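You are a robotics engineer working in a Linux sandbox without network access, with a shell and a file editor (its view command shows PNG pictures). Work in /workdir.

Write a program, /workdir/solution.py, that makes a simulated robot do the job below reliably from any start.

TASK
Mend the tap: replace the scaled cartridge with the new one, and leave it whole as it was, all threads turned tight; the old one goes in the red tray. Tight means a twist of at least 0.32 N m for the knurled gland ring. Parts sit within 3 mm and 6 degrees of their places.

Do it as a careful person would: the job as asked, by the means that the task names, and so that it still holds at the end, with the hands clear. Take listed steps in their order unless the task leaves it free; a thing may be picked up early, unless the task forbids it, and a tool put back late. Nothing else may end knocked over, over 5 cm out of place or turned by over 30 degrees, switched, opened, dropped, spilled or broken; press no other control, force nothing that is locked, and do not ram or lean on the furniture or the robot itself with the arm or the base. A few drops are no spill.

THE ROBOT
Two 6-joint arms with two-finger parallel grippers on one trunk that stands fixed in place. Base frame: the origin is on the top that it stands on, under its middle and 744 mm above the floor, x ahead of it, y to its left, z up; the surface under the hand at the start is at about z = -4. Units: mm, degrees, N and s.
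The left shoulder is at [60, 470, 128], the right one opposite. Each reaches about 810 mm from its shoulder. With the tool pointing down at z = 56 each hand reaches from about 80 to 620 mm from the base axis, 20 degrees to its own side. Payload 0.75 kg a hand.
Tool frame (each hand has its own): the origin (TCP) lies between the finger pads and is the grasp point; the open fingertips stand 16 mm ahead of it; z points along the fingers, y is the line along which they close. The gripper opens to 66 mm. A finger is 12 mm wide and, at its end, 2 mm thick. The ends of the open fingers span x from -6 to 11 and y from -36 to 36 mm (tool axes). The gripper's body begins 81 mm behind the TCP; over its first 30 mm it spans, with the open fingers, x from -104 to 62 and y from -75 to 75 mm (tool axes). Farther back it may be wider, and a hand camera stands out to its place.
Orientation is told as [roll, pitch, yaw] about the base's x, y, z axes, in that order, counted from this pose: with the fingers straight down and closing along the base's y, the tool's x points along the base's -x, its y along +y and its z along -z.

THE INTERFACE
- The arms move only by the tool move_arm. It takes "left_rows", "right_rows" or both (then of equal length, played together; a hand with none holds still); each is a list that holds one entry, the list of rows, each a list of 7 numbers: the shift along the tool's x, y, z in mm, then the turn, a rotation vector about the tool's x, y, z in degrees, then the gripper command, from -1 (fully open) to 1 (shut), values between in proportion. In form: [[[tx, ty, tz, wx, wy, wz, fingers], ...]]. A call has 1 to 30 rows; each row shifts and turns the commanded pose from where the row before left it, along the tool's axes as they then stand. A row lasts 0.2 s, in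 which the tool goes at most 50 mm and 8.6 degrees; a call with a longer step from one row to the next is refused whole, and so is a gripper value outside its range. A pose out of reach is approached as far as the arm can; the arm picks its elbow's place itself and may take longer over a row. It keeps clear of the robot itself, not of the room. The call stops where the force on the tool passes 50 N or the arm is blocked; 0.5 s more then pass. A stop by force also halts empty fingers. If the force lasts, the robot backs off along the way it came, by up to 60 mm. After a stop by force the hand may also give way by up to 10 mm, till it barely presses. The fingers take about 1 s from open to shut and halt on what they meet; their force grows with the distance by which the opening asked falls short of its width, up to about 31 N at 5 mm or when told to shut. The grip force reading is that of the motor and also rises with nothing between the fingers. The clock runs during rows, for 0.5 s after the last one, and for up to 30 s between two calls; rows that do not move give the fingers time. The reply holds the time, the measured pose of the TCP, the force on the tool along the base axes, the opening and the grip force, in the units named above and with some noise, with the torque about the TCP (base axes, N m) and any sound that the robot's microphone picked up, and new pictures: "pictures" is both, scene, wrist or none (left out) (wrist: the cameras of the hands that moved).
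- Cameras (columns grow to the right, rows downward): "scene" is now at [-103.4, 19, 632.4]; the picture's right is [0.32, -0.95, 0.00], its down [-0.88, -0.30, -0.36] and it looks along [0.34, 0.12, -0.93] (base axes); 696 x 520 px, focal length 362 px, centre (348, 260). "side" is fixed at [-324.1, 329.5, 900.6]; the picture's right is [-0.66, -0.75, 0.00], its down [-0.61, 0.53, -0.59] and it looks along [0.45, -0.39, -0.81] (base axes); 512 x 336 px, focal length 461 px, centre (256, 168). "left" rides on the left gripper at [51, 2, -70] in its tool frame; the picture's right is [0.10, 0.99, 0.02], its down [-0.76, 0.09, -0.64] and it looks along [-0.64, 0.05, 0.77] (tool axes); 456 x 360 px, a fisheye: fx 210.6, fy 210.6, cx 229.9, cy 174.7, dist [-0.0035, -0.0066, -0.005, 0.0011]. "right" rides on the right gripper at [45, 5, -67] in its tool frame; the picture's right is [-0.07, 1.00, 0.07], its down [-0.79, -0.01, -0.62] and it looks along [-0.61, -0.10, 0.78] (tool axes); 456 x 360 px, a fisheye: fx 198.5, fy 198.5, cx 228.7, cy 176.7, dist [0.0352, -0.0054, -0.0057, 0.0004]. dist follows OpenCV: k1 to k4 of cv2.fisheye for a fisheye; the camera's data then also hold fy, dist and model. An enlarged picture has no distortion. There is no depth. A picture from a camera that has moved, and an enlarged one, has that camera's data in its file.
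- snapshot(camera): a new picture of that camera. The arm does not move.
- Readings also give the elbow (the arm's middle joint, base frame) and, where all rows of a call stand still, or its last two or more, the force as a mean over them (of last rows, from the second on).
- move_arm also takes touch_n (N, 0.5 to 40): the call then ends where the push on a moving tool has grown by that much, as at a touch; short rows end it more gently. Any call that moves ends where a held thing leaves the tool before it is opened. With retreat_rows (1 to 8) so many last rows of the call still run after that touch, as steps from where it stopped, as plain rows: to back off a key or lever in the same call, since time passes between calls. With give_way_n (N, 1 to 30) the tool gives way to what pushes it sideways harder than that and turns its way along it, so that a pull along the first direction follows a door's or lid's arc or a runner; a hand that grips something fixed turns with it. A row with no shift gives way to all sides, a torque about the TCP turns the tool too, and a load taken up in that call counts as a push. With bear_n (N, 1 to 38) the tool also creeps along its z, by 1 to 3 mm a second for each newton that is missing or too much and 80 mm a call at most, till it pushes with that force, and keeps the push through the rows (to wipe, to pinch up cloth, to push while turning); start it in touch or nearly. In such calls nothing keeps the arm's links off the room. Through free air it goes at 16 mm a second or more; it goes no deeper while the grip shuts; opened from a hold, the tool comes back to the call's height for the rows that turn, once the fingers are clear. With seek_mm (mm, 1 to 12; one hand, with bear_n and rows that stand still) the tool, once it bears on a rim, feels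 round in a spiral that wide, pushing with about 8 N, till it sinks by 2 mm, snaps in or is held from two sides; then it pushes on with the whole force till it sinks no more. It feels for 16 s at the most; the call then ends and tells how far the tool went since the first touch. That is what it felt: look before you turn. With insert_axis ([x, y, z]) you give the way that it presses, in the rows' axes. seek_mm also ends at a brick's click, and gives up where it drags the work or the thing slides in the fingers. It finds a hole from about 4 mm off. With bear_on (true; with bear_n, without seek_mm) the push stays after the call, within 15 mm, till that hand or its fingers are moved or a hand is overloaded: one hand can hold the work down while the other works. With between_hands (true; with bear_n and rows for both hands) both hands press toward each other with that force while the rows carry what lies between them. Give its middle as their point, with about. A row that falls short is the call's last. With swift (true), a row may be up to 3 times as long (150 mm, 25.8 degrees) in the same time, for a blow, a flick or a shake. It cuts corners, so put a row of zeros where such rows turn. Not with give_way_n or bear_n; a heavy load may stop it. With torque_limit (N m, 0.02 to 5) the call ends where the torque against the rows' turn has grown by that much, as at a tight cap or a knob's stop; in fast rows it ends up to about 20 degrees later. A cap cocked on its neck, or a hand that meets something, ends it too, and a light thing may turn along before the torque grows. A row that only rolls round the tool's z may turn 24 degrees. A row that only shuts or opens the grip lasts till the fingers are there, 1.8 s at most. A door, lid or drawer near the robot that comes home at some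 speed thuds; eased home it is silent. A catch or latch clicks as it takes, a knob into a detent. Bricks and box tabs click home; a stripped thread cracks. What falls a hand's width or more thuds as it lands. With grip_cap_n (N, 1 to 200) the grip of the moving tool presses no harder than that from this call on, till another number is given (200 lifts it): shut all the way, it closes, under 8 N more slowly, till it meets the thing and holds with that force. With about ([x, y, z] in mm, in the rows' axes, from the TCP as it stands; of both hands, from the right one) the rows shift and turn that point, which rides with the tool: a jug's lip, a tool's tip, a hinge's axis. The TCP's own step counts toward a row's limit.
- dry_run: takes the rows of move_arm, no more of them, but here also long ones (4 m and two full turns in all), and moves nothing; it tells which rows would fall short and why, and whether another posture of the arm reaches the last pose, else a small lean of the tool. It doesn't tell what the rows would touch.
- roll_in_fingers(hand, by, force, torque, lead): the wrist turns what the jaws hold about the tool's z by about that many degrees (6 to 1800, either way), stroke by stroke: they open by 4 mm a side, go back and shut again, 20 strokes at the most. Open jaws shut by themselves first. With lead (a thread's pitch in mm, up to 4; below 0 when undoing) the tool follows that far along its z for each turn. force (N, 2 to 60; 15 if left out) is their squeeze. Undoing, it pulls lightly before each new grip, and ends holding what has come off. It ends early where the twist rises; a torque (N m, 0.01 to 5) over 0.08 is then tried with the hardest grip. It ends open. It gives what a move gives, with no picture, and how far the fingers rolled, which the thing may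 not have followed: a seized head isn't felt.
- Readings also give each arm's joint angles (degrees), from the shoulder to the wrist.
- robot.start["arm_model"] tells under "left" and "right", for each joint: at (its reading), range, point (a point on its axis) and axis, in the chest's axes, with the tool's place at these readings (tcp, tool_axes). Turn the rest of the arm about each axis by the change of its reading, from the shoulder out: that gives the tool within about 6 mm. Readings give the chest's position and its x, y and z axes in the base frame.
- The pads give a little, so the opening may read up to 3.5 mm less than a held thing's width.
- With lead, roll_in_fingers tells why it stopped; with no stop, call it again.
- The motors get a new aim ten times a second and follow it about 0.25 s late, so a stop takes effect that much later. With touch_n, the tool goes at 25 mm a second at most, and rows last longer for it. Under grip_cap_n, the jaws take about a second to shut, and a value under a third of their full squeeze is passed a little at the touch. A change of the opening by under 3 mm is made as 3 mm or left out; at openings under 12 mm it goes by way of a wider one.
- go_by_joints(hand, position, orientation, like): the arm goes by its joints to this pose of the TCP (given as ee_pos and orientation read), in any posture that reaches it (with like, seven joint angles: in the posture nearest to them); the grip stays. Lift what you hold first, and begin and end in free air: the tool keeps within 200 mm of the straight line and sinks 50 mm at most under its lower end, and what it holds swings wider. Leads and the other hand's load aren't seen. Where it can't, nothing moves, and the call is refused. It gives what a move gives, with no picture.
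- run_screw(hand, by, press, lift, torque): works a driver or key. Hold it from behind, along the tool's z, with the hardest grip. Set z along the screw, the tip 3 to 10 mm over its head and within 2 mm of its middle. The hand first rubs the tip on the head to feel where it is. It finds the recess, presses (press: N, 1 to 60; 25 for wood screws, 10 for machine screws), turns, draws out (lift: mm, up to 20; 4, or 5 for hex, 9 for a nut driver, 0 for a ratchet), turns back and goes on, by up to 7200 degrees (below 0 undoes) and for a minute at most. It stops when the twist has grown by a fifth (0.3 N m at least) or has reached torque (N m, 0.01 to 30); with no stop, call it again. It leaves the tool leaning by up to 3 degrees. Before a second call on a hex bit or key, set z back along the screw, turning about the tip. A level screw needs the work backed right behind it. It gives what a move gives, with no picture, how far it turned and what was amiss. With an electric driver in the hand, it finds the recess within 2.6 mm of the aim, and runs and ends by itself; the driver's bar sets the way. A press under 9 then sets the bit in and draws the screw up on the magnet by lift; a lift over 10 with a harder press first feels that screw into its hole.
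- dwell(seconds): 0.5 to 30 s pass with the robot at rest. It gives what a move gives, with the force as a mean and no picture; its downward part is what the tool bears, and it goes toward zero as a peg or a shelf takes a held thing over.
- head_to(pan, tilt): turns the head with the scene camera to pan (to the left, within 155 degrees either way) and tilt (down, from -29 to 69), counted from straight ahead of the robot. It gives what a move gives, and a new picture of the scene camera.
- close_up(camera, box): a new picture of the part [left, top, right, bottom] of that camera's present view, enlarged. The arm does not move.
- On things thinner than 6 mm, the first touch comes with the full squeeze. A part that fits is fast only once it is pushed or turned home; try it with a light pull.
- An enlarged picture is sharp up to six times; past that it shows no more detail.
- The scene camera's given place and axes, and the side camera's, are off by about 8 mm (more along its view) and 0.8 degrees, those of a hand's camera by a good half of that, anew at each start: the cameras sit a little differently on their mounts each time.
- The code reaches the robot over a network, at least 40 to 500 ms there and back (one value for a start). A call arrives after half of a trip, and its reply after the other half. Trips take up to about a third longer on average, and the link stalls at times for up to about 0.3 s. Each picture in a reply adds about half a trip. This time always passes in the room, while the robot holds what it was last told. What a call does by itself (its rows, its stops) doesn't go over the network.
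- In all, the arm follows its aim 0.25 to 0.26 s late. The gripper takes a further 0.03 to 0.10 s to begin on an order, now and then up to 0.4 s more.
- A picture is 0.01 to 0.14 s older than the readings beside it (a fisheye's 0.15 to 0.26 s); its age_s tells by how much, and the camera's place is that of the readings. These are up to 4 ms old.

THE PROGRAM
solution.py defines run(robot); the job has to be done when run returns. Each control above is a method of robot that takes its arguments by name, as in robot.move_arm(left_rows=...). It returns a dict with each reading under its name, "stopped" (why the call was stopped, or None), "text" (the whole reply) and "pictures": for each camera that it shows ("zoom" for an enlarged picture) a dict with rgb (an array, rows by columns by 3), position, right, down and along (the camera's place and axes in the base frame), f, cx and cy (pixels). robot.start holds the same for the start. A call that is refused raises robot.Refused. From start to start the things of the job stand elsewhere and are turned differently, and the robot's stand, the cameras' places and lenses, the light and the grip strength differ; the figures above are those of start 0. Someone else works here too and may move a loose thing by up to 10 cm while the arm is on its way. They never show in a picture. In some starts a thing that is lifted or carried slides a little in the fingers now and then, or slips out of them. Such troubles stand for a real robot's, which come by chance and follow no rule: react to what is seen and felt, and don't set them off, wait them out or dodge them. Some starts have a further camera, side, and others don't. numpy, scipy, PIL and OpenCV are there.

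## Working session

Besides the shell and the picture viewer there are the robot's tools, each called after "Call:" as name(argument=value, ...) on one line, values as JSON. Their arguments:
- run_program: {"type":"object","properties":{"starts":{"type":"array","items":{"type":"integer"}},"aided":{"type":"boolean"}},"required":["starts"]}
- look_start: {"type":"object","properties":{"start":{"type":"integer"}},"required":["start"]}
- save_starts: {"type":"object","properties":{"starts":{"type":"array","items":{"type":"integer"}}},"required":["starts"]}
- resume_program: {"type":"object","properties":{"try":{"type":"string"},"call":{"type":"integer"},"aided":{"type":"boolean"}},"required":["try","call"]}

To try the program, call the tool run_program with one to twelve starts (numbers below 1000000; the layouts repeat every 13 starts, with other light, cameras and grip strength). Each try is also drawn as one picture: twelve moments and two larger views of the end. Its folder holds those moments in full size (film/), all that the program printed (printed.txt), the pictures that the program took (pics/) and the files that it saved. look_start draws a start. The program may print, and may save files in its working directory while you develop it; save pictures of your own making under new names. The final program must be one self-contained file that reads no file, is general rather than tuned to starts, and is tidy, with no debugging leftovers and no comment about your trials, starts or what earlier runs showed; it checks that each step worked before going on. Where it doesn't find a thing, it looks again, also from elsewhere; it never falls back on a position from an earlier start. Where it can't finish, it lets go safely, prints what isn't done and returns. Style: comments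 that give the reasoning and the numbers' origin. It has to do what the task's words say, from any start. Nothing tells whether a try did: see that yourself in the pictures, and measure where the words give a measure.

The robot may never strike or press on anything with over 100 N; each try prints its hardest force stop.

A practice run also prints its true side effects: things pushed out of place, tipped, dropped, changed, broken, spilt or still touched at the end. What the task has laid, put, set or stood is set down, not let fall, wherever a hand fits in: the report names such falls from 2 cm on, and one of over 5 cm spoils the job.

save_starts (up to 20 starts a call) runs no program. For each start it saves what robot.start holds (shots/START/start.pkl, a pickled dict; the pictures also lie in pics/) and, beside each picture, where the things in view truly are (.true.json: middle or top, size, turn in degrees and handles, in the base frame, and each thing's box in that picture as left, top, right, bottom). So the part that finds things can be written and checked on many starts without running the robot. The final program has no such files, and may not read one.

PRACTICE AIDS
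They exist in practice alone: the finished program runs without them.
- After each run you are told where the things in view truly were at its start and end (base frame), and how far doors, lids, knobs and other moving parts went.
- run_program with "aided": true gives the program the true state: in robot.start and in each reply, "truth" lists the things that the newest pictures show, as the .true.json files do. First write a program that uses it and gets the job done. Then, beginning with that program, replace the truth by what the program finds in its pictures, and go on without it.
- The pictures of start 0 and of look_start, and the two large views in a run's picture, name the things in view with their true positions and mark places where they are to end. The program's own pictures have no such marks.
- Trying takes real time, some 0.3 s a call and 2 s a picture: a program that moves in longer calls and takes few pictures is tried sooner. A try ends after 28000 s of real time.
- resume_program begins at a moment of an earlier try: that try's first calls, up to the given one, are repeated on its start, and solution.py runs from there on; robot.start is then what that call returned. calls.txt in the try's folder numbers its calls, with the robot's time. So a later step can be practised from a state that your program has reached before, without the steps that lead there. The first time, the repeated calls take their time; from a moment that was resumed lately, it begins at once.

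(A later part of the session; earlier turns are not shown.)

```bash
cd /workdir && ls && cat build.sh && cat src/10_base.py src/20_picture.py
```

```text
build.sh
core.py
dev.py
joints.py
kin.py
mont.py
old
pics
pics.py
runs
shots
solution.py
src
start0
tmp
vis0.py
x1.py
#!/bin/bash
# build.sh            -> final solution;  build.sh dev [x.py] -> with logging (and an experiment's run)
cd /workdir
if [ -z "$1" ]; then cat src/*.py > solution.py; else cat src/*.py $2 dev.py > solution.py; fi
python3 -c "import ast;ast.parse(open('solution.py').read())"; cat src/*.py > core.py
import cv2
import numpy as np
from scipy import ndimage
from scipy.optimize import least_squares
from scipy.spatial.transform import Rotation


class Trouble(Exception):
    """A step did not work."""


# ---------------------------------------------------------------- geometry
# A pose is a 4 x 4 matrix. Lengths are in mm, angles in degrees.

UP = np.array([0.0, 0.0, 1.0])
FINGERS_DOWN = np.diag([-1.0, 1.0, -1.0])  # the tool's axes at orientation 0


def turn(vector):
    return cv2.Rodrigues(np.radians(np.asarray(vector, float)))[0]


def turn_vector(matrix):
    return Rotation.from_matrix(matrix[:3, :3]).as_rotvec(degrees=True)


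def pose(place=(0, 0, 0), axes=None):
    out = np.eye(4)
    out[:3, 3] = place
    if axes is not None:
        out[:3, :3] = axes
    return out


def nudge(six):
    """The pose of a shift (first three) and a turn (last three)."""
    return pose(six[:3], turn(six[3:]))


def inverse(frame):
    return pose(-frame[:3, 3] @ frame[:3, :3], frame[:3, :3].T)


def carry(frame, points):
    return np.asarray(points, float) @ frame[:3, :3].T + frame[:3, 3]


def raised(frame, height):
    return pose(UP * height) @ frame


def spun(frame, angle, about):
    """The frame turned about the vertical through a point."""
    return pose(about, turn(UP * angle)) @ pose(-np.asarray(about)) @ frame


def between(first, last, share):
    spin = turn_vector(inverse(first) @ last)
    return pose(first[:3, 3] + share * (last[:3, 3] - first[:3, 3]),
                first[:3, :3] @ turn(spin * share))


def length(vectors):
    return np.linalg.norm(vectors, axis=-1)


def unit(vectors):
    vectors = np.asarray(vectors, float)
    return vectors / (length(vectors)[..., None] + 1e-12)


def bearing(vector):
    return np.degrees(np.arctan2(vector[1], vector[0]))


def wrapped(angle):
    return (angle + 180.0) % 360.0 - 180.0


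def circle(radius, height, angles=np.arange(0, 360, 15)):
    a = np.radians(angles)
    return np.c_[radius * np.cos(a), radius * np.sin(a), np.full(len(a), height)]


def tool_down(place, yaw):
    return pose(place, turn(UP * yaw) @ FINGERS_DOWN)


# ---------------------------------------------------------------- pictures

def told_frame(data):
    """A camera's pose as the robot tells it."""
    axes = np.array([data["right"], data["down"], data["along"]]).T
    return pose(data["position"], Rotation.from_matrix(axes).as_matrix())


class Picture:
    """A picture without distortion, scaled so that the grey table is (1, 1, 1)."""

    def __init__(self, data, frame):
        self.frame = frame
        self.f = data["f"]
        self.centre = np.array([data["cx"], data["cy"]]) - 0.5  # counted in pixel middles
        raw = np.asarray(data["rgb"], np.float32)
        self.rgb = cv2.GaussianBlur(raw, (0, 0), 0.8) / self.table_colour(raw)
        self.size = np.array(raw.shape[1::-1])
        hsv = cv2.cvtColor(self.rgb, cv2.COLOR_RGB2HSV)
        self.hue, self.saturation, self.value = hsv.transpose(2, 0, 1)

    @staticmethod
    def table_colour(raw):
        """The commonest nearly neutral colour; casts reach a saturation of 0.2."""
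        colours = cv2.blur(raw, (5, 5))[::4, ::4].reshape(-1, 3) + 1
        top = colours.max(1)
        neutral = (top > 65) & (colours.min(1) > 0.73 * top)
        if neutral.sum() < 100:
            return np.full(3, 140, np.float32)
        colours = colours[neutral]
        tints = colours / colours.sum(1, keepdims=True)
        off = length(tints - np.median(tints, axis=0))
        return np.median(colours[off <= np.median(off)], axis=0)

    def pixels(self, points, frame=None):
        """Where points show; `frame` is the camera's pose in their axes."""
        frame = self.frame if frame is None else frame
        seen = (np.asarray(points, float) - frame[:3, 3]) @ frame[:3, :3]
        return seen[..., :2] / np.maximum(seen[..., 2:], 1.0) * self.f + self.centre

    def rays(self, pixels):
        flat = (np.asarray(pixels, float) - self.centre) / self.f
        return flat @ self.frame[:3, :2].T + self.frame[:3, 2]

    def on_level(self, pixels, height):
        rays = self.rays(pixels)
        return self.frame[:3, 3] + rays * (height - self.frame[2, 3]) / rays[..., 2:]

    def shows(self, pixels, margin=3):
        return ((pixels >= margin) & (pixels <= self.size - 1 - margin)).all(-1)

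    def coloured(self, colour):
        hue, spread, saturation = colour
        return ((abs(wrapped(self.hue - hue)) < spread)
                & (self.saturation > saturation) & (self.value > 0.2))

    def black(self, grow=7):
        """The robot's own parts, with a border."""
        mask = ((self.value < 0.4) & (self.saturation * self.value < 0.1)).astype(np.uint8)
        return cv2.dilate(mask, np.ones((grow, grow), np.uint8))

    def covered(self, solids, frame=None):
        """The mask of convex solids, each given by its points."""
        mask = np.zeros(self.value.shape, np.uint8)
        for points in solids:
            corners = np.clip(self.pixels(points, frame), -9999, 9999).astype(np.int32)
            cv2.fillConvexPoly(mask, cv2.convexHull(corners), 1)
        return mask


def sample(image, pixels):
    pixels = np.asarray(pixels, np.float32)
    grid = pixels.reshape(len(pixels), -1, 2)
    values = cv2.remap(image, grid, None, cv2.INTER_LINEAR, borderMode=cv2.BORDER_REPLICATE)
    return values.reshape(pixels.shape[:-1] + image.shape[2:])


def peak_places(profiles, steps):
    """Place (to a fraction of a step) and height of each profile's greatest value."""
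    best = profiles[:, 1:-1].argmax(1) + 1
    before, peak, after = (profiles[np.arange(len(best)), best + k] for k in (-1, 0, 1))
    fraction = np.clip((before - after) / (2 * (before - 2 * peak + after) - 1e-9), -1, 1)
    return steps[best] + fraction * (steps[1] - steps[0]), peak


def edge_normals(picture, points, tangents, frame):
    pixels = picture.pixels(points, frame)
    along = unit(picture.pixels(points + 0.1 * tangents, frame) - pixels)
    return pixels, np.c_[-along[:, 1], along[:, 0]]


def steepest_fall(image, pixels, normals, reach):
    """Where, within `reach` pixels along each normal, the image falls most, and how fast."""
    steps = np.arange(-reach - 1, reach + 1.01, 0.5)
    values = sample(image, pixels[:, None] + normals[:, None] * steps[:, None])
    offsets, fall = peak_places(-2 * ndimage.gaussian_filter1d(values, 1.5, axis=1, order=1), steps)
    return pixels + normals * offsets[:, None], fall


def line_points(first, last, count):
    """Points along an edge, short of its corners, and its direction at each."""
    first, last = np.array(first, float), np.array(last, float)
    shares = np.linspace(0.05, 0.95, count)[:, None]
    return first + shares * (last - first), np.tile(unit(last - first), (count, 1))
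```

```bash
cd /workdir && cat src/30_tapfit.py src/40_arm.py
```

```text
# ---------------------------------------------------------------- the tap as a gauge
# The tap's frame: origin on the table under the pillar, x along the spout.
# Sizes were measured in close-ups and hold for a knob 40 mm wide; the whole
# tap is some percent larger or smaller, and that scale is found each time.

BLOCK_X, BLOCK_Y, BLOCK_TOP = (-52.3, 118.9), (-52.3, 52.3), 25.5
LABEL_X, LABEL_Y = (33.3, 100.5), (26.5, 45.9)
KNOB_EDGE = (20.0, 136.3)  # radius and height of the seated knob's upper edge
PILLAR = np.vstack([circle(27, 25), circle(26, 106), circle(23, 143)])
SPOUT = np.array([[x, y, z] for x in (0, 98) for y in (-11, 11) for z in (46, 88)])

# Hue, its spread and least saturation, after balancing on the table's grey.
WOOD = (34, 20, 0.22)
BLUE = (218, 35, 0.4)
BRASS = (37, 20, 0.4)
RED = (0, 19, 0.5)


def corners_of(xs, ys):
    return np.array([(xs[0], ys[0]), (xs[1], ys[0]), (xs[1], ys[1]), (xs[0], ys[1])])


def tap_edges(eye, with_knob):
    """Points and directions of the edges across which wood ends or the knob begins."""
    edges = []
    block = corners_of(BLOCK_X, BLOCK_Y)
    for first, last in zip(block, np.roll(block, -1, 0)):
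        outward = np.array([last[1] - first[1], first[0] - last[0]])
        height = 0 if (eye[:2] - first) @ outward > 0 else BLOCK_TOP  # is that side in view?
        edges.append(line_points([*first, height], [*last, height], 40))
    label = corners_of(LABEL_X, LABEL_Y)[::-1]
    for first, last in zip(label, np.roll(label, -1, 0)):
        edges.append(line_points([*first, BLOCK_TOP], [*last, BLOCK_TOP], int(length(last - first) / 3)))
    if with_knob:
        near = np.degrees(np.arccos(min(1, KNOB_EDGE[0] / length(eye[:2])))) + 10
        far_arc = bearing(eye) + np.linspace(near, 360 - near, 40)
        edges.append((circle(*KNOB_EDGE, far_arc), circle(1, 0, far_arc - 90)))
    return [np.vstack(column) for column in zip(*edges)]


def sight_tap(picture, frame, with_knob, reaches, hidden=None):
    """Refines `frame`, the camera's pose in the tap's frame, on the tap's edges.

    Gives the pose, a weight matrix (the root of its information) and the share
    of the unhidden edge points that lie within a pixel of the model.
    """
    warmth = picture.rgb[..., 0] - picture.rgb[..., 2]
    robot = picture.black() if hidden is None else picture.black() | hidden
    for reach in reaches:
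        points, tangents = tap_edges(frame[:3, 3], with_knob)
        pixels, normals = edge_normals(picture, points, tangents, frame)
        behind_tap = sample(picture.covered([PILLAR, SPOUT], frame), pixels) > 0
        in_view = (picture.shows(pixels) & (sample(robot, pixels) == 0)
                   & (~behind_tap | (points[:, 2] > BLOCK_TOP + 1)))
        found, fall = steepest_fall(warmth, pixels, normals, reach)
        use = in_view & (fall > 0.025)
        if use.sum() < 60:
            return frame, np.zeros((6, 6)), 0.0

        def misses(six):
            off = picture.pixels(points[use], nudge(six) @ frame) - found[use]
            # The weak pull towards the guess settles what few edges leave open.
            return np.r_[(off * normals[use]).sum(1), 0.05 * six]

        fit = least_squares(misses, np.zeros(6), loss="cauchy", f_scale=reach / 6, max_nfev=25)
        frame = nudge(fit.x) @ frame
    # Edge errors go together along an edge, so count them as 1 px each, and
    # add what the arm's model leaves over: 0.25 mm and 0.1 degrees.
    spread = np.linalg.inv(fit.jac.T @ fit.jac) + np.diag([0.25] * 3 + [0.1] * 3) ** 2
    weight = np.linalg.cholesky(np.linalg.inv(spread)).T
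    return frame, weight, (abs(fit.fun[:-6]) < 1.0).sum() / in_view.sum()


def aim_at_block(picture, frame):
    """Swings the camera's pose so that the block's outline covers most wood."""
    box = np.array([[*corner, z] for corner in corners_of(BLOCK_X, BLOCK_Y) for z in (0, BLOCK_TOP)])
    block = picture.covered([box], frame)[::4, ::4]
    border = cv2.dilate(block, np.ones((9, 9), np.uint8))
    template = (2.0 * block - border) * (1 - picture.covered([PILLAR, SPOUT], frame)[::4, ::4])
    reach = int(picture.f * 0.25 / 4)  # readings and mount are off by 12 degrees at the most
    wood = np.pad(picture.coloured(WOOD)[::4, ::4].astype(np.float32), reach)
    match = cv2.matchTemplate(wood, template.astype(np.float32), cv2.TM_CCORR)
    shift = 4.0 * (np.array(cv2.minMaxLoc(match)[3]) - reach)
    middle = picture.pixels(box.mean(0), frame) - picture.centre
    seen, expected = unit([*(middle + shift), picture.f]), unit([*middle, picture.f])
    return frame @ pose(axes=turn(np.degrees(np.cross(seen, expected))))


def tap_guesses(picture, table):
    """Poses of the tap, best first: a blue blob with the block's wood round its foot."""
    wood = cv2.blur(picture.coloured(WOOD).astype(np.float32), (3, 3))
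    x, y = (grid.ravel() for grid in np.mgrid[-80:148:6, -81:82:6])
    on_block = (x > BLOCK_X[0]) & (x < BLOCK_X[1]) & (abs(y) < BLOCK_Y[1])
    points = np.c_[x, y, np.full(len(x), BLOCK_TOP)]
    _, _, stats, middles = cv2.connectedComponentsWithStats(picture.coloured(BLUE).astype(np.uint8))
    guesses = []
    for middle in middles[1:][stats[1:, cv2.CC_STAT_AREA] > 60]:
        place = picture.on_level(middle, table + KNOB_EDGE[1] - 7)
        frames = [pose([*place[:2], table], turn(UP * yaw)) for yaw in range(0, 360, 3)]
        woods = [sample(wood, picture.pixels(carry(frame, points))) for frame in frames]
        scores = [seen[on_block].mean() - seen[~on_block].mean() for seen in woods]
        guesses.append((max(scores), frames[int(np.argmax(scores))]))
    return [frame for score, frame in sorted(guesses, key=lambda g: -g[0]) if score > 0.25]


# The end of a finger in the tool's frame: an edge along x in the pad's plane.
TIP_X, TIP_Z = (-1.8, 8.2), 16.3


def sight_fingertips(picture):
    """The rays (camera axes) to the corner of each open finger that is uppermost in the picture."""
    fine = cv2.resize(picture.value, None, fx=3, fy=3, interpolation=cv2.INTER_CUBIC)
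    dark = cv2.morphologyEx((fine < 0.55).astype(np.uint8), cv2.MORPH_OPEN, np.ones((5, 5), np.uint8))
    return dark


# ---------------------------------------------------------------- an arm

JOINTS = [0, 1, 3, 4, 5, 6]  # the third of the seven readings is no joint
OPENING = 66.0


class Arm:
    """Moves one hand to true poses.

    The true joint angles are the motors' plus `offsets`, which the survey
    finds. Friction lets each motor trail its command by up to a degree; these
    lags are learnt for both directions and added to the commands.
    """

    def __init__(self, robot, side):
        self.robot, self.side = robot, side
        model, chest = robot.start["arm_model"][side], np.array(robot.start["chest position"])
        self.at = np.array(model["at"])[JOINTS]
        self.ranges = np.array(model["range"])[JOINTS]
        self.points = np.array(model["point"])[JOINTS] + chest
        self.axes = unit(np.array(model["axis"])[JOINTS])
        self.tool_at = pose(model["tcp"] + chest,
                            Rotation.from_matrix(np.array(model["tool_axes"]).T).as_matrix())
        self.shoulder = self.points[1]
        self.offsets = np.zeros(6)
        half_band = np.array([0.17, 0.6, 0.4, 0.17, 0.35, 0.22])
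        self.lags = np.array([-half_band, half_band])
        self.grip = -1.0
        self.note(robot.start)
        self.command = self.read
        self.lens = robot.start["pictures"][side]
        self.told_mount = inverse(self.read) @ told_frame(self.lens)
        self.mount = self.told_mount

    def chain(self, angles):
        """The tool's pose at these joint angles, and its change per degree of each."""
        frame, points, axes = np.eye(4), [], []
        for point, axis, angle in zip(self.points, self.axes, angles - self.at):
            points.append(carry(frame, point))
            axes.append(frame[:3, :3] @ axis)
            spin = turn(axis * angle)
            frame = frame @ pose(point - spin @ point, spin)
        tool = frame @ self.tool_at
        return tool, np.hstack([np.radians(np.cross(axes, tool[:3, 3] - points)), axes]).T

    def solve(self, goal, angles):
        """Joint angles near `angles` that give the pose, or None."""
        for _ in range(40):
            tool, rates = self.chain(angles)
            miss = np.r_[goal[:3, 3] - tool[:3, 3], turn_vector(goal @ inverse(tool))]
            if abs(miss).max() < 1e-3:
                return angles
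            step = np.linalg.lstsq(rates, miss, rcond=1e-4)[0]
            angles = angles + step * min(1, 25 / abs(step).max())
        return None

    def motors_for(self, goal, near):
        angles = self.solve(goal, near + self.offsets)
        if angles is None:
            raise Trouble(f"the {self.side} hand cannot reach {goal[:3, 3].round()}")
        return angles - self.offsets

    @property
    def tool(self):
        return self.chain(self.motors + self.offsets)[0]

    def note(self, reply):
        def reading(name):
            return np.array(reply[f"{self.side}_{name}"], float)

        axes = Rotation.from_euler("xyz", reading("orientation"), degrees=True).as_matrix()
        self.read = pose(reading("ee_pos"), axes @ FINGERS_DOWN)
        told = reading("joint angles")[JOINTS]
        solved = self.solve(self.read, told)  # the pose is read more finely than the angles
        self.motors = told if solved is None else solved
        self.force, self.torque = reading("force"), reading("ft_torque")
        self.width, self.squeeze = float(reading("gripper_width")), float(reading("grasp_force"))
        self.stopped, self.text = reply["stopped"], reply["text"]

    def lag(self):
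        aimed = self.solve(self.command, self.motors)
        return np.zeros(6) if aimed is None else aimed - self.motors

    def send(self, commands, **options):
        """Runs through commanded poses, one to a row, till a call is stopped."""
        for first in range(0, len(commands), 30):
            rows = []
            for command in commands[first:first + 30]:
                step = inverse(self.command) @ command
                rows.append([*step[:3, 3].tolist(), *turn_vector(step).tolist(), self.grip])
                self.command = command
            self.note(self.robot.move_arm(**{f"{self.side}_rows": [rows]}, **options))
            if self.stopped:
                self.command = self.read
                return

    def drive(self, postures, learn=True, **options):
        """Runs through motor angles, one posture to a row, leading each joint by its lag."""
        start, lag = self.motors, self.lag()
        last, ways, commands = start, np.zeros(6), []
        for posture in postures:
            moves = abs(posture - last) > 0.04
            ways = np.where(moves, np.sign(posture - last), ways)
            last = np.where(moves, posture, last)
            middle, half = self.lags.mean(0), (self.lags[1] - self.lags[0]) / 2
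            lag = np.where(moves, middle + 0.85 * ways * half, lag)
            commands.append(self.chain(posture + lag)[0])
        self.send(commands + commands[-1:], **options)
        if learn and not self.stopped:
            lag = self.lag()
            for joint in np.flatnonzero(ways):
                end, way = int(ways[joint] > 0), ways[joint]
                moved = (self.motors[joint] - start[joint]) * way > 0.08
                if moved or (lag[joint] - self.lags[end, joint]) * way > 0:
                    self.lags[end, joint] += 0.8 * np.clip(lag[joint] - self.lags[end, joint], -1, 1)
                if not moved:
                    self.lags[end, joint] += 0.04 * way

    def line(self, goal, step=25.0, **options):
        """Goes straight to a true pose, `step` mm to a row at the most."""
        start = self.tool
        count = int(max(length(goal[:3, 3] - start[:3, 3]) / step,
                        length(turn_vector(inverse(start) @ goal)) / 6.0)) + 1
        postures = [self.motors]
        for share in np.linspace(0, 1, count + 1)[1:]:
            postures.append(self.motors_for(between(start, goal, share), postures[-1]))
        self.drive(postures[1:], **options)

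    def settle(self, goal, within=0.5, tries=6):
        for _ in range(tries):
            miss = inverse(goal) @ self.tool
            if length(miss[:3, 3]) < within and length(turn_vector(miss)) < 2 * within:
                return
            self.line(goal, 3.0)

    def by_joints(self, goal, posture):
        """Goes to a pose as the motors read it; afterwards the commanded pose is known."""
        angles = Rotation.from_matrix(goal[:3, :3] @ FINGERS_DOWN).as_euler("xyz", degrees=True)
        self.note(self.robot.go_by_joints(hand=self.side, position=goal[:3, 3].tolist(),
                                          orientation=angles.tolist(), like=np.insert(posture, 2, 0).tolist()))
        self.command = self.read if self.stopped else goal

    def fingers(self, opening, **options):
        self.grip = float(np.clip(1 - 2 * opening / OPENING, -1, 1))
        self.send([self.command] * 2, **options)
```

```bash
cd /workdir && cat src/50_survey.py x1.py dev.py pics.py joints.py
```

```text
# ---------------------------------------------------------------- the survey

class Survey:
    """Finds together where the tap is and how the arms and the cameras are off.

    The tap is screwed down, so each picture of its block gives a camera's true
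    pose. Joint offsets and a camera's seat on its bracket explain these poses
    to about 0.3 mm and 0.1 degrees.
    """

    # How far each unknown may be off: the tap's x, y, z, yaw and scale (%); a
    # camera's shift and turn in its own axes; an arm's joint offsets.
    SPREADS = {"tap": [50, 50, 7, 30, 3], "scene": [7, 7, 15, 0.7, 0.7, 0.7],
               "left": [5, 5, 9, 0.4, 0.4, 0.4, 0.8, 0.8, 0.8, 3, 2, 2],
               "right": [5, 5, 9, 0.4, 0.4, 0.4, 0.8, 0.8, 0.8, 3, 2, 2]}

    def __init__(self, robot, arms):
        self.robot, self.arms = robot, arms
        self.first_guess = self.tap = pose(UP * -4.0)  # the table is at about -4
        self.scale, self.scene_seat = 1.0, np.eye(4)
        self.spreads = np.concatenate(list(self.SPREADS.values()))
        self.unknowns = np.zeros(len(self.spreads))
        self.sightings, self.finger_seats = [], {}
        self.head = robot.start["pictures"]["scene"]

    @property
    def table(self):
        return self.tap[2, 3]

    def on_tap(self, points):
        return carry(self.tap, np.asarray(points, float) * self.scale)

    def from_tap(self, frame):
        """A pose in the frame and at the scale of the tap's model."""
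        out = inverse(self.tap) @ frame
        out[:3, 3] /= self.scale
        return out

    def adopt(self, unknowns):
        self.unknowns = unknowns
        tap, scene, left, right = np.split(unknowns, [5, 11, 23])
        self.tap = self.first_guess @ pose(tap[:3], turn(UP * tap[3]))
        self.scale = 1 + tap[4] / 100
        self.scene_seat = nudge(scene)
        for arm, own in ((self.arms["left"], left), (self.arms["right"], right)):
            arm.mount, arm.offsets = arm.told_mount @ nudge(own[:6]), own[6:]

    def camera(self, name, state=None):
        """A camera's true pose, now or in an earlier state of the head or the motors."""
        if name == "scene":
            return (told_frame(self.head) if state is None else state) @ self.scene_seat
        arm = self.arms[name]
        return arm.chain((arm.motors if state is None else state) + arm.offsets)[0] @ arm.mount

    def misses(self, unknowns):
        self.adopt(unknowns)
        out = [unknowns / self.spreads]
        for name, state, seen, weight in self.sightings:
            off = self.from_tap(self.camera(name, state)) @ inverse(seen)
            out.append(weight @ np.r_[off[:3, 3], turn_vector(off)])
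        for side, miss in self.finger_seats.items():
            out.append(miss(self.arms[side].mount))
        return np.concatenate(out)

    def refit(self):
        self.adopt(least_squares(self.misses, self.unknowns, x_scale=self.spreads,
                                 loss="soft_l1", f_scale=3, max_nfev=8, ftol=1e-3).x)

    def overview(self, pan=None):
        reply = (self.robot.snapshot(camera="scene") if pan is None
                 else self.robot.head_to(pan=pan, tilt=68))
        self.head = reply["pictures"]["scene"]
        return Picture(self.head, self.camera("scene"))

    def close_up(self, name, points):
        """An enlarged picture that takes in these points."""
        frame = self.camera(name)
        seen = carry(inverse(frame), points)
        flat = np.clip(seen[:, :2] / np.maximum(seen[:, 2:], 1), -1.3, 1.3)
        window = np.array([flat.min(0), flat.max(0)])
        lens = self.head if name == "scene" else self.arms[name].lens
        box = window
        if name != "scene":
            # The robot shows what spans the box's corners once the fisheye's
            # bend (radius = angle, near enough) is taken out.
            box = np.arctan(window)
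            for _ in range(12):
                corners = corners_of(*box.T)
                corners = unit(corners) * np.tan(np.minimum(length(corners), 1.3))[:, None]
                box = box + 0.25 * (window - [corners.min(0), corners.max(0)]).clip(-0.3, 0.3)
        size = np.array(lens["rgb"].shape[1::-1])
        box = box * lens["f"] + [lens["cx"], lens["cy"]]
        low = np.clip(box[0], 0, size - 24)
        high = np.clip(box[1], low + 24, size)
        data = self.robot.close_up(camera=name, box=[int(v) for v in (*low, *high)])["pictures"]["zoom"]
        return Picture(data, frame)

    def sight(self, name, with_knob=False, rough=False):
        """Looks at the block and, if its edges fit, adds what that tells."""
        margin = 35 if rough else 10
        outline = [[x, y, z] for x in (BLOCK_X[0] - margin, BLOCK_X[1] + margin)
                   for y in (BLOCK_Y[0] - margin, BLOCK_Y[1] + margin) for z in (0, BLOCK_TOP)]
        picture = self.close_up(name, self.on_tap(np.vstack([outline, PILLAR]) if with_knob else outline))
        guess = self.from_tap(picture.frame)
        if rough:
            guess = aim_at_block(picture, guess)
        reaches = (30, 20, 12, 6, 3) if rough else (12, 6, 3)
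        seen, weight, share = sight_tap(picture, guess, with_knob, reaches)
        if share < 0.7:
            return False
        state = told_frame(self.head) if name == "scene" else self.arms[name].motors
        self.sightings.append((name, state, seen, weight))
        self.refit()
        return True


def run(robot):
    arms={s:Arm(robot,s) for s in('left','right')};sv=Survey(robot,arms)
    for a in arms.values():
        a.by_joints(tool_down([260,np.sign(a.shoulder[1])*440,370],0),a.motors)
    pic=sv.overview(0)
    for g in tap_guesses(pic,-4):
        sv.first_guess=sv.tap=g
        if sv.sight('scene',True,True): break
    say('tap',sv.tap[:3,3],sv.scale);saytruth()
    a=arms['right'];h='right'
    def go(p,yaw,step=25,fine=None):
        G=tool_down(p,yaw);say('GO',np.array(p),yaw);a.line(G,step)
        if fine:a.settle(G,fine)
    def hand(): sv.close_up(h,carry(a.tool,[[x,y,z] for x in(-25,25) for y in(-38,38) for z in(0,50)]))
    def scene(): sv.close_up('scene',carry(a.tool,[[x,y,z] for x in(-45,45) for y in(-45,45) for z in(0,50)]));saytruth()
    go([150,-300,340],30)
    go(sv.on_tap([10,0,250]),30);sv.sight(h,True,True)
    for p,yaw in(([0,0,195],-30),([60,-30,200],20),([0,0,185],100),([-70,0,140],60)):
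        go(sv.on_tap(p),yaw);sv.sight(h,True,True);hand()
        say('survey', sv.tap[:3, 3], sv.scale*100,sv.unknowns[23:])
    go(sv.on_tap([-50,0,190]),20)
    go(sv.on_tap([0,0,175]),20,fine=.5);sv.sight(h,True)
    go(sv.on_tap([0,0,165]),20,fine=.5)
    go(sv.on_tap([0,0,136]),20,4,fine=.5);hand();scene()
    a.fingers(0);hand()
    p=a.tool[:3,3]
    for dz in(2,4,6,8,10,12,15,20):
        a.line(tool_down(p+UP*dz,20),2,learn=False)
    go(p+UP*35,20);hand();scene()
    go([20,-220,p[2]+35],60)
    z=sv.table+(p[2]-sv.on_tap([0,0,117])[2])
    go([20,-220,z+8],60,15,fine=1)
    for dz in(4,2,1,0,-1):
        a.line(tool_down([20,-220,z+dz],60),2,learn=False)
    hand();a.fingers(66);hand();go([20,-220,z+50],60,10);hand();scene()
    go([20,-220,190],60)
    go(sv.on_tap([0,0,175]),20,fine=.5);sv.sight(h)
    sv.close_up(h,sv.on_tap(np.vstack([circle(30,80),circle(25,135)])))
    sv.close_up('scene',sv.on_tap(np.vstack([circle(30,50),circle(25,135)])))
    go(sv.on_tap([0,0,107]),20,4,fine=.5);hand();scene()
    a.fingers(0);hand()
    for k in range(7):
        for i in range(3):
            a.drive([a.motors-[0,0,0,0,0,j*6] for j in range(1,3 if i==0 else 10)],learn=False)
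        scene()
        a.fingers(58)
        go(sv.on_tap([0,0,107+.67*(k+1)]),20,fine=.5)
        a.fingers(0)


# ---- DEV ONLY
import pickle, time, traceback
LOG = []
OUT = []
np.set_printoptions(precision=2, suppress=True, linewidth=200)
def say(*a):
    OUT.append(f"[{len(LOG)-1}] " + " ".join(str(round(float(x), 2)) if isinstance(x, (float, np.floating)) else str(x) for x in a))
def truth():
    for e in LOG[::-1]:
        if e['r'].get('truth'):
            return {t['name']: t for t in e['r']['truth'][::-1]}
    return {}
def saytruth():
    say('TRUTH', *[f"{n.split()[0]}:{t.get('centre') or t.get('top')} y{t['yaw']:.0f} t{t.get('tilt')}".replace('.0','') for n, t in truth().items() if n != 'leaflet'])
class Spy:
    def __init__(s, robot):
        s._r = robot; s.start = robot.start; s.Refused = robot.Refused
        LOG.append(dict(n='start', k={}, r=robot.start))
    def __getattr__(s, n):
        def f(**k):
            try: r = getattr(s._r, n)(**k)
            except s.Refused as e:
                say('REFUSED', n, e); raise
            LOG.append(dict(n=n, k=k, r=r))
            return r
        return f
_note = Arm.note
def note(s, reply):
    _note(s, reply)
    T = s.tool; e = Rotation.from_matrix(T[:3, :3] @ FINGERS_DOWN).as_euler('xyz', degrees=True)
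    ex = [l for l in reply['text'].split('\n') if not l.startswith(('left_', 'right_', 'chest', 'head', 'clock', 'left joints', 'right joints', 'stops so far'))]
    say('   ', s.side[0], 't', reply['clock'], T[:3, 3].round(1), e.round(1), 'F', s.force, 'Tz', s.torque[2], 'w', s.width, s.squeeze, *ex)
Arm.note = note
_pinit = Picture.__init__
def pinit(s, data, frame):
    _pinit(s, data, frame); s.index = len(LOG) - 1
    if LOG:
        LOG[-1]['frame'] = frame
        if SV: LOG[-1].update(tap=SV[0].tap, scale=SV[0].scale, tools={k: a.tool for k, a in SV[0].arms.items()}, widths={k: a.width for k, a in SV[0].arms.items()})
Picture.__init__ = pinit
SV = []
_sinit = Survey.__init__
def sinit(s, *a):
    _sinit(s, *a); SV.append(s)
Survey.__init__ = sinit
_st = sight_tap
def sight_tap(picture, frame, *a, **k):
    o = _st(picture, frame, *a, **k)
    d = o[0] @ inverse(frame)
    say('sight share', o[2], 'moved', carry(d, [0, 0, 100]) - [0, 0, 100], turn_vector(d))
    return o
_run = run
def run(robot):
    t0 = time.process_time()
    try: _run(Spy(robot))
    except Exception:
        say(traceback.format_exc()); print(traceback.format_exc()[-400:])
    finally:
        if SV: say('survey', SV[0].tap[:3, 3], SV[0].scale * 100, *np.split(SV[0].unknowns, [5, 11, 17, 23, 29])[1:])
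        say('cpu', time.process_time() - t0)
        open('out.txt', 'w').write('\n'.join(OUT) + '\n'); pickle.dump(LOG, open('log.pkl', 'wb'))
import sys,pickle
from mont import mont
L=pickle.load(open(sys.argv[1]+'/log.pkl','rb'))
ims=[];lab=[]
for a in sys.argv[4:]:
    rg=range(int(a.split('-')[0]),int(a.split('-')[-1])+1)
    for i in rg:
        if i<len(L):
            for c,p in L[i]['r']['pictures'].items():
                im=p['rgb']
                if c=='zoom' and im.shape[1]==696: im=im[32:488,120:576]
                ims.append(im);lab.append(f"{i} {L[i]['k'].get('camera',c)}")
mont(ims,'tmp/a.png',int(sys.argv[2]),float(sys.argv[3]),lab)
from core import *
import pickle,sys,types
np.set_printoptions(precision=2,suppress=True,linewidth=200,formatter={'float':lambda x:'%5.2f'%x})
def table(run,h):
    L=pickle.load(open(run+'/log.pkl','rb'))
    a=Arm(types.SimpleNamespace(start=L[0]['r']),h);out=[]
    for i,e in enumerate(L):
        n,k,r=e['n'],e['k'],e['r']
        q0=a.motors;c0=a.lag()+q0
        if n=='go_by_joints' and k['hand']==h:
            a.command=pose(k['position'],Rotation.from_euler('xyz',k['orientation'],degrees=True).as_matrix()@FINGERS_DOWN)
        elif n=='move_arm' and h+'_rows' in k:
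            for row in k[h+'_rows'][0]: a.command=a.command@nudge(np.array(row[:6]))
        else: continue
        a.note(r)
        if r['stopped']: a.command=a.read
        J=a.chain(a.motors)[1]
        tau=np.r_[(-J[:3].T@a.force*.0573)[:3],(-J[3:].T@a.torque)[3:]]
        out.append((i,a.lag()+a.motors-c0,a.motors-q0,a.lag(),tau))
    return out
if __name__=='__main__':
    for i,dc,dq,lag,tau in table(sys.argv[1],sys.argv[2]):
        if any(int(s.split('-')[0])<=i<=int(s.split('-')[1]) for s in sys.argv[3:]):
            print('%3d'%i,' | '.join('%5.2f %5.2f %5.2f %4.1f'%(dc[j],dq[j],lag[j],tau[j]) for j in (0,1,2,3,4)))
```

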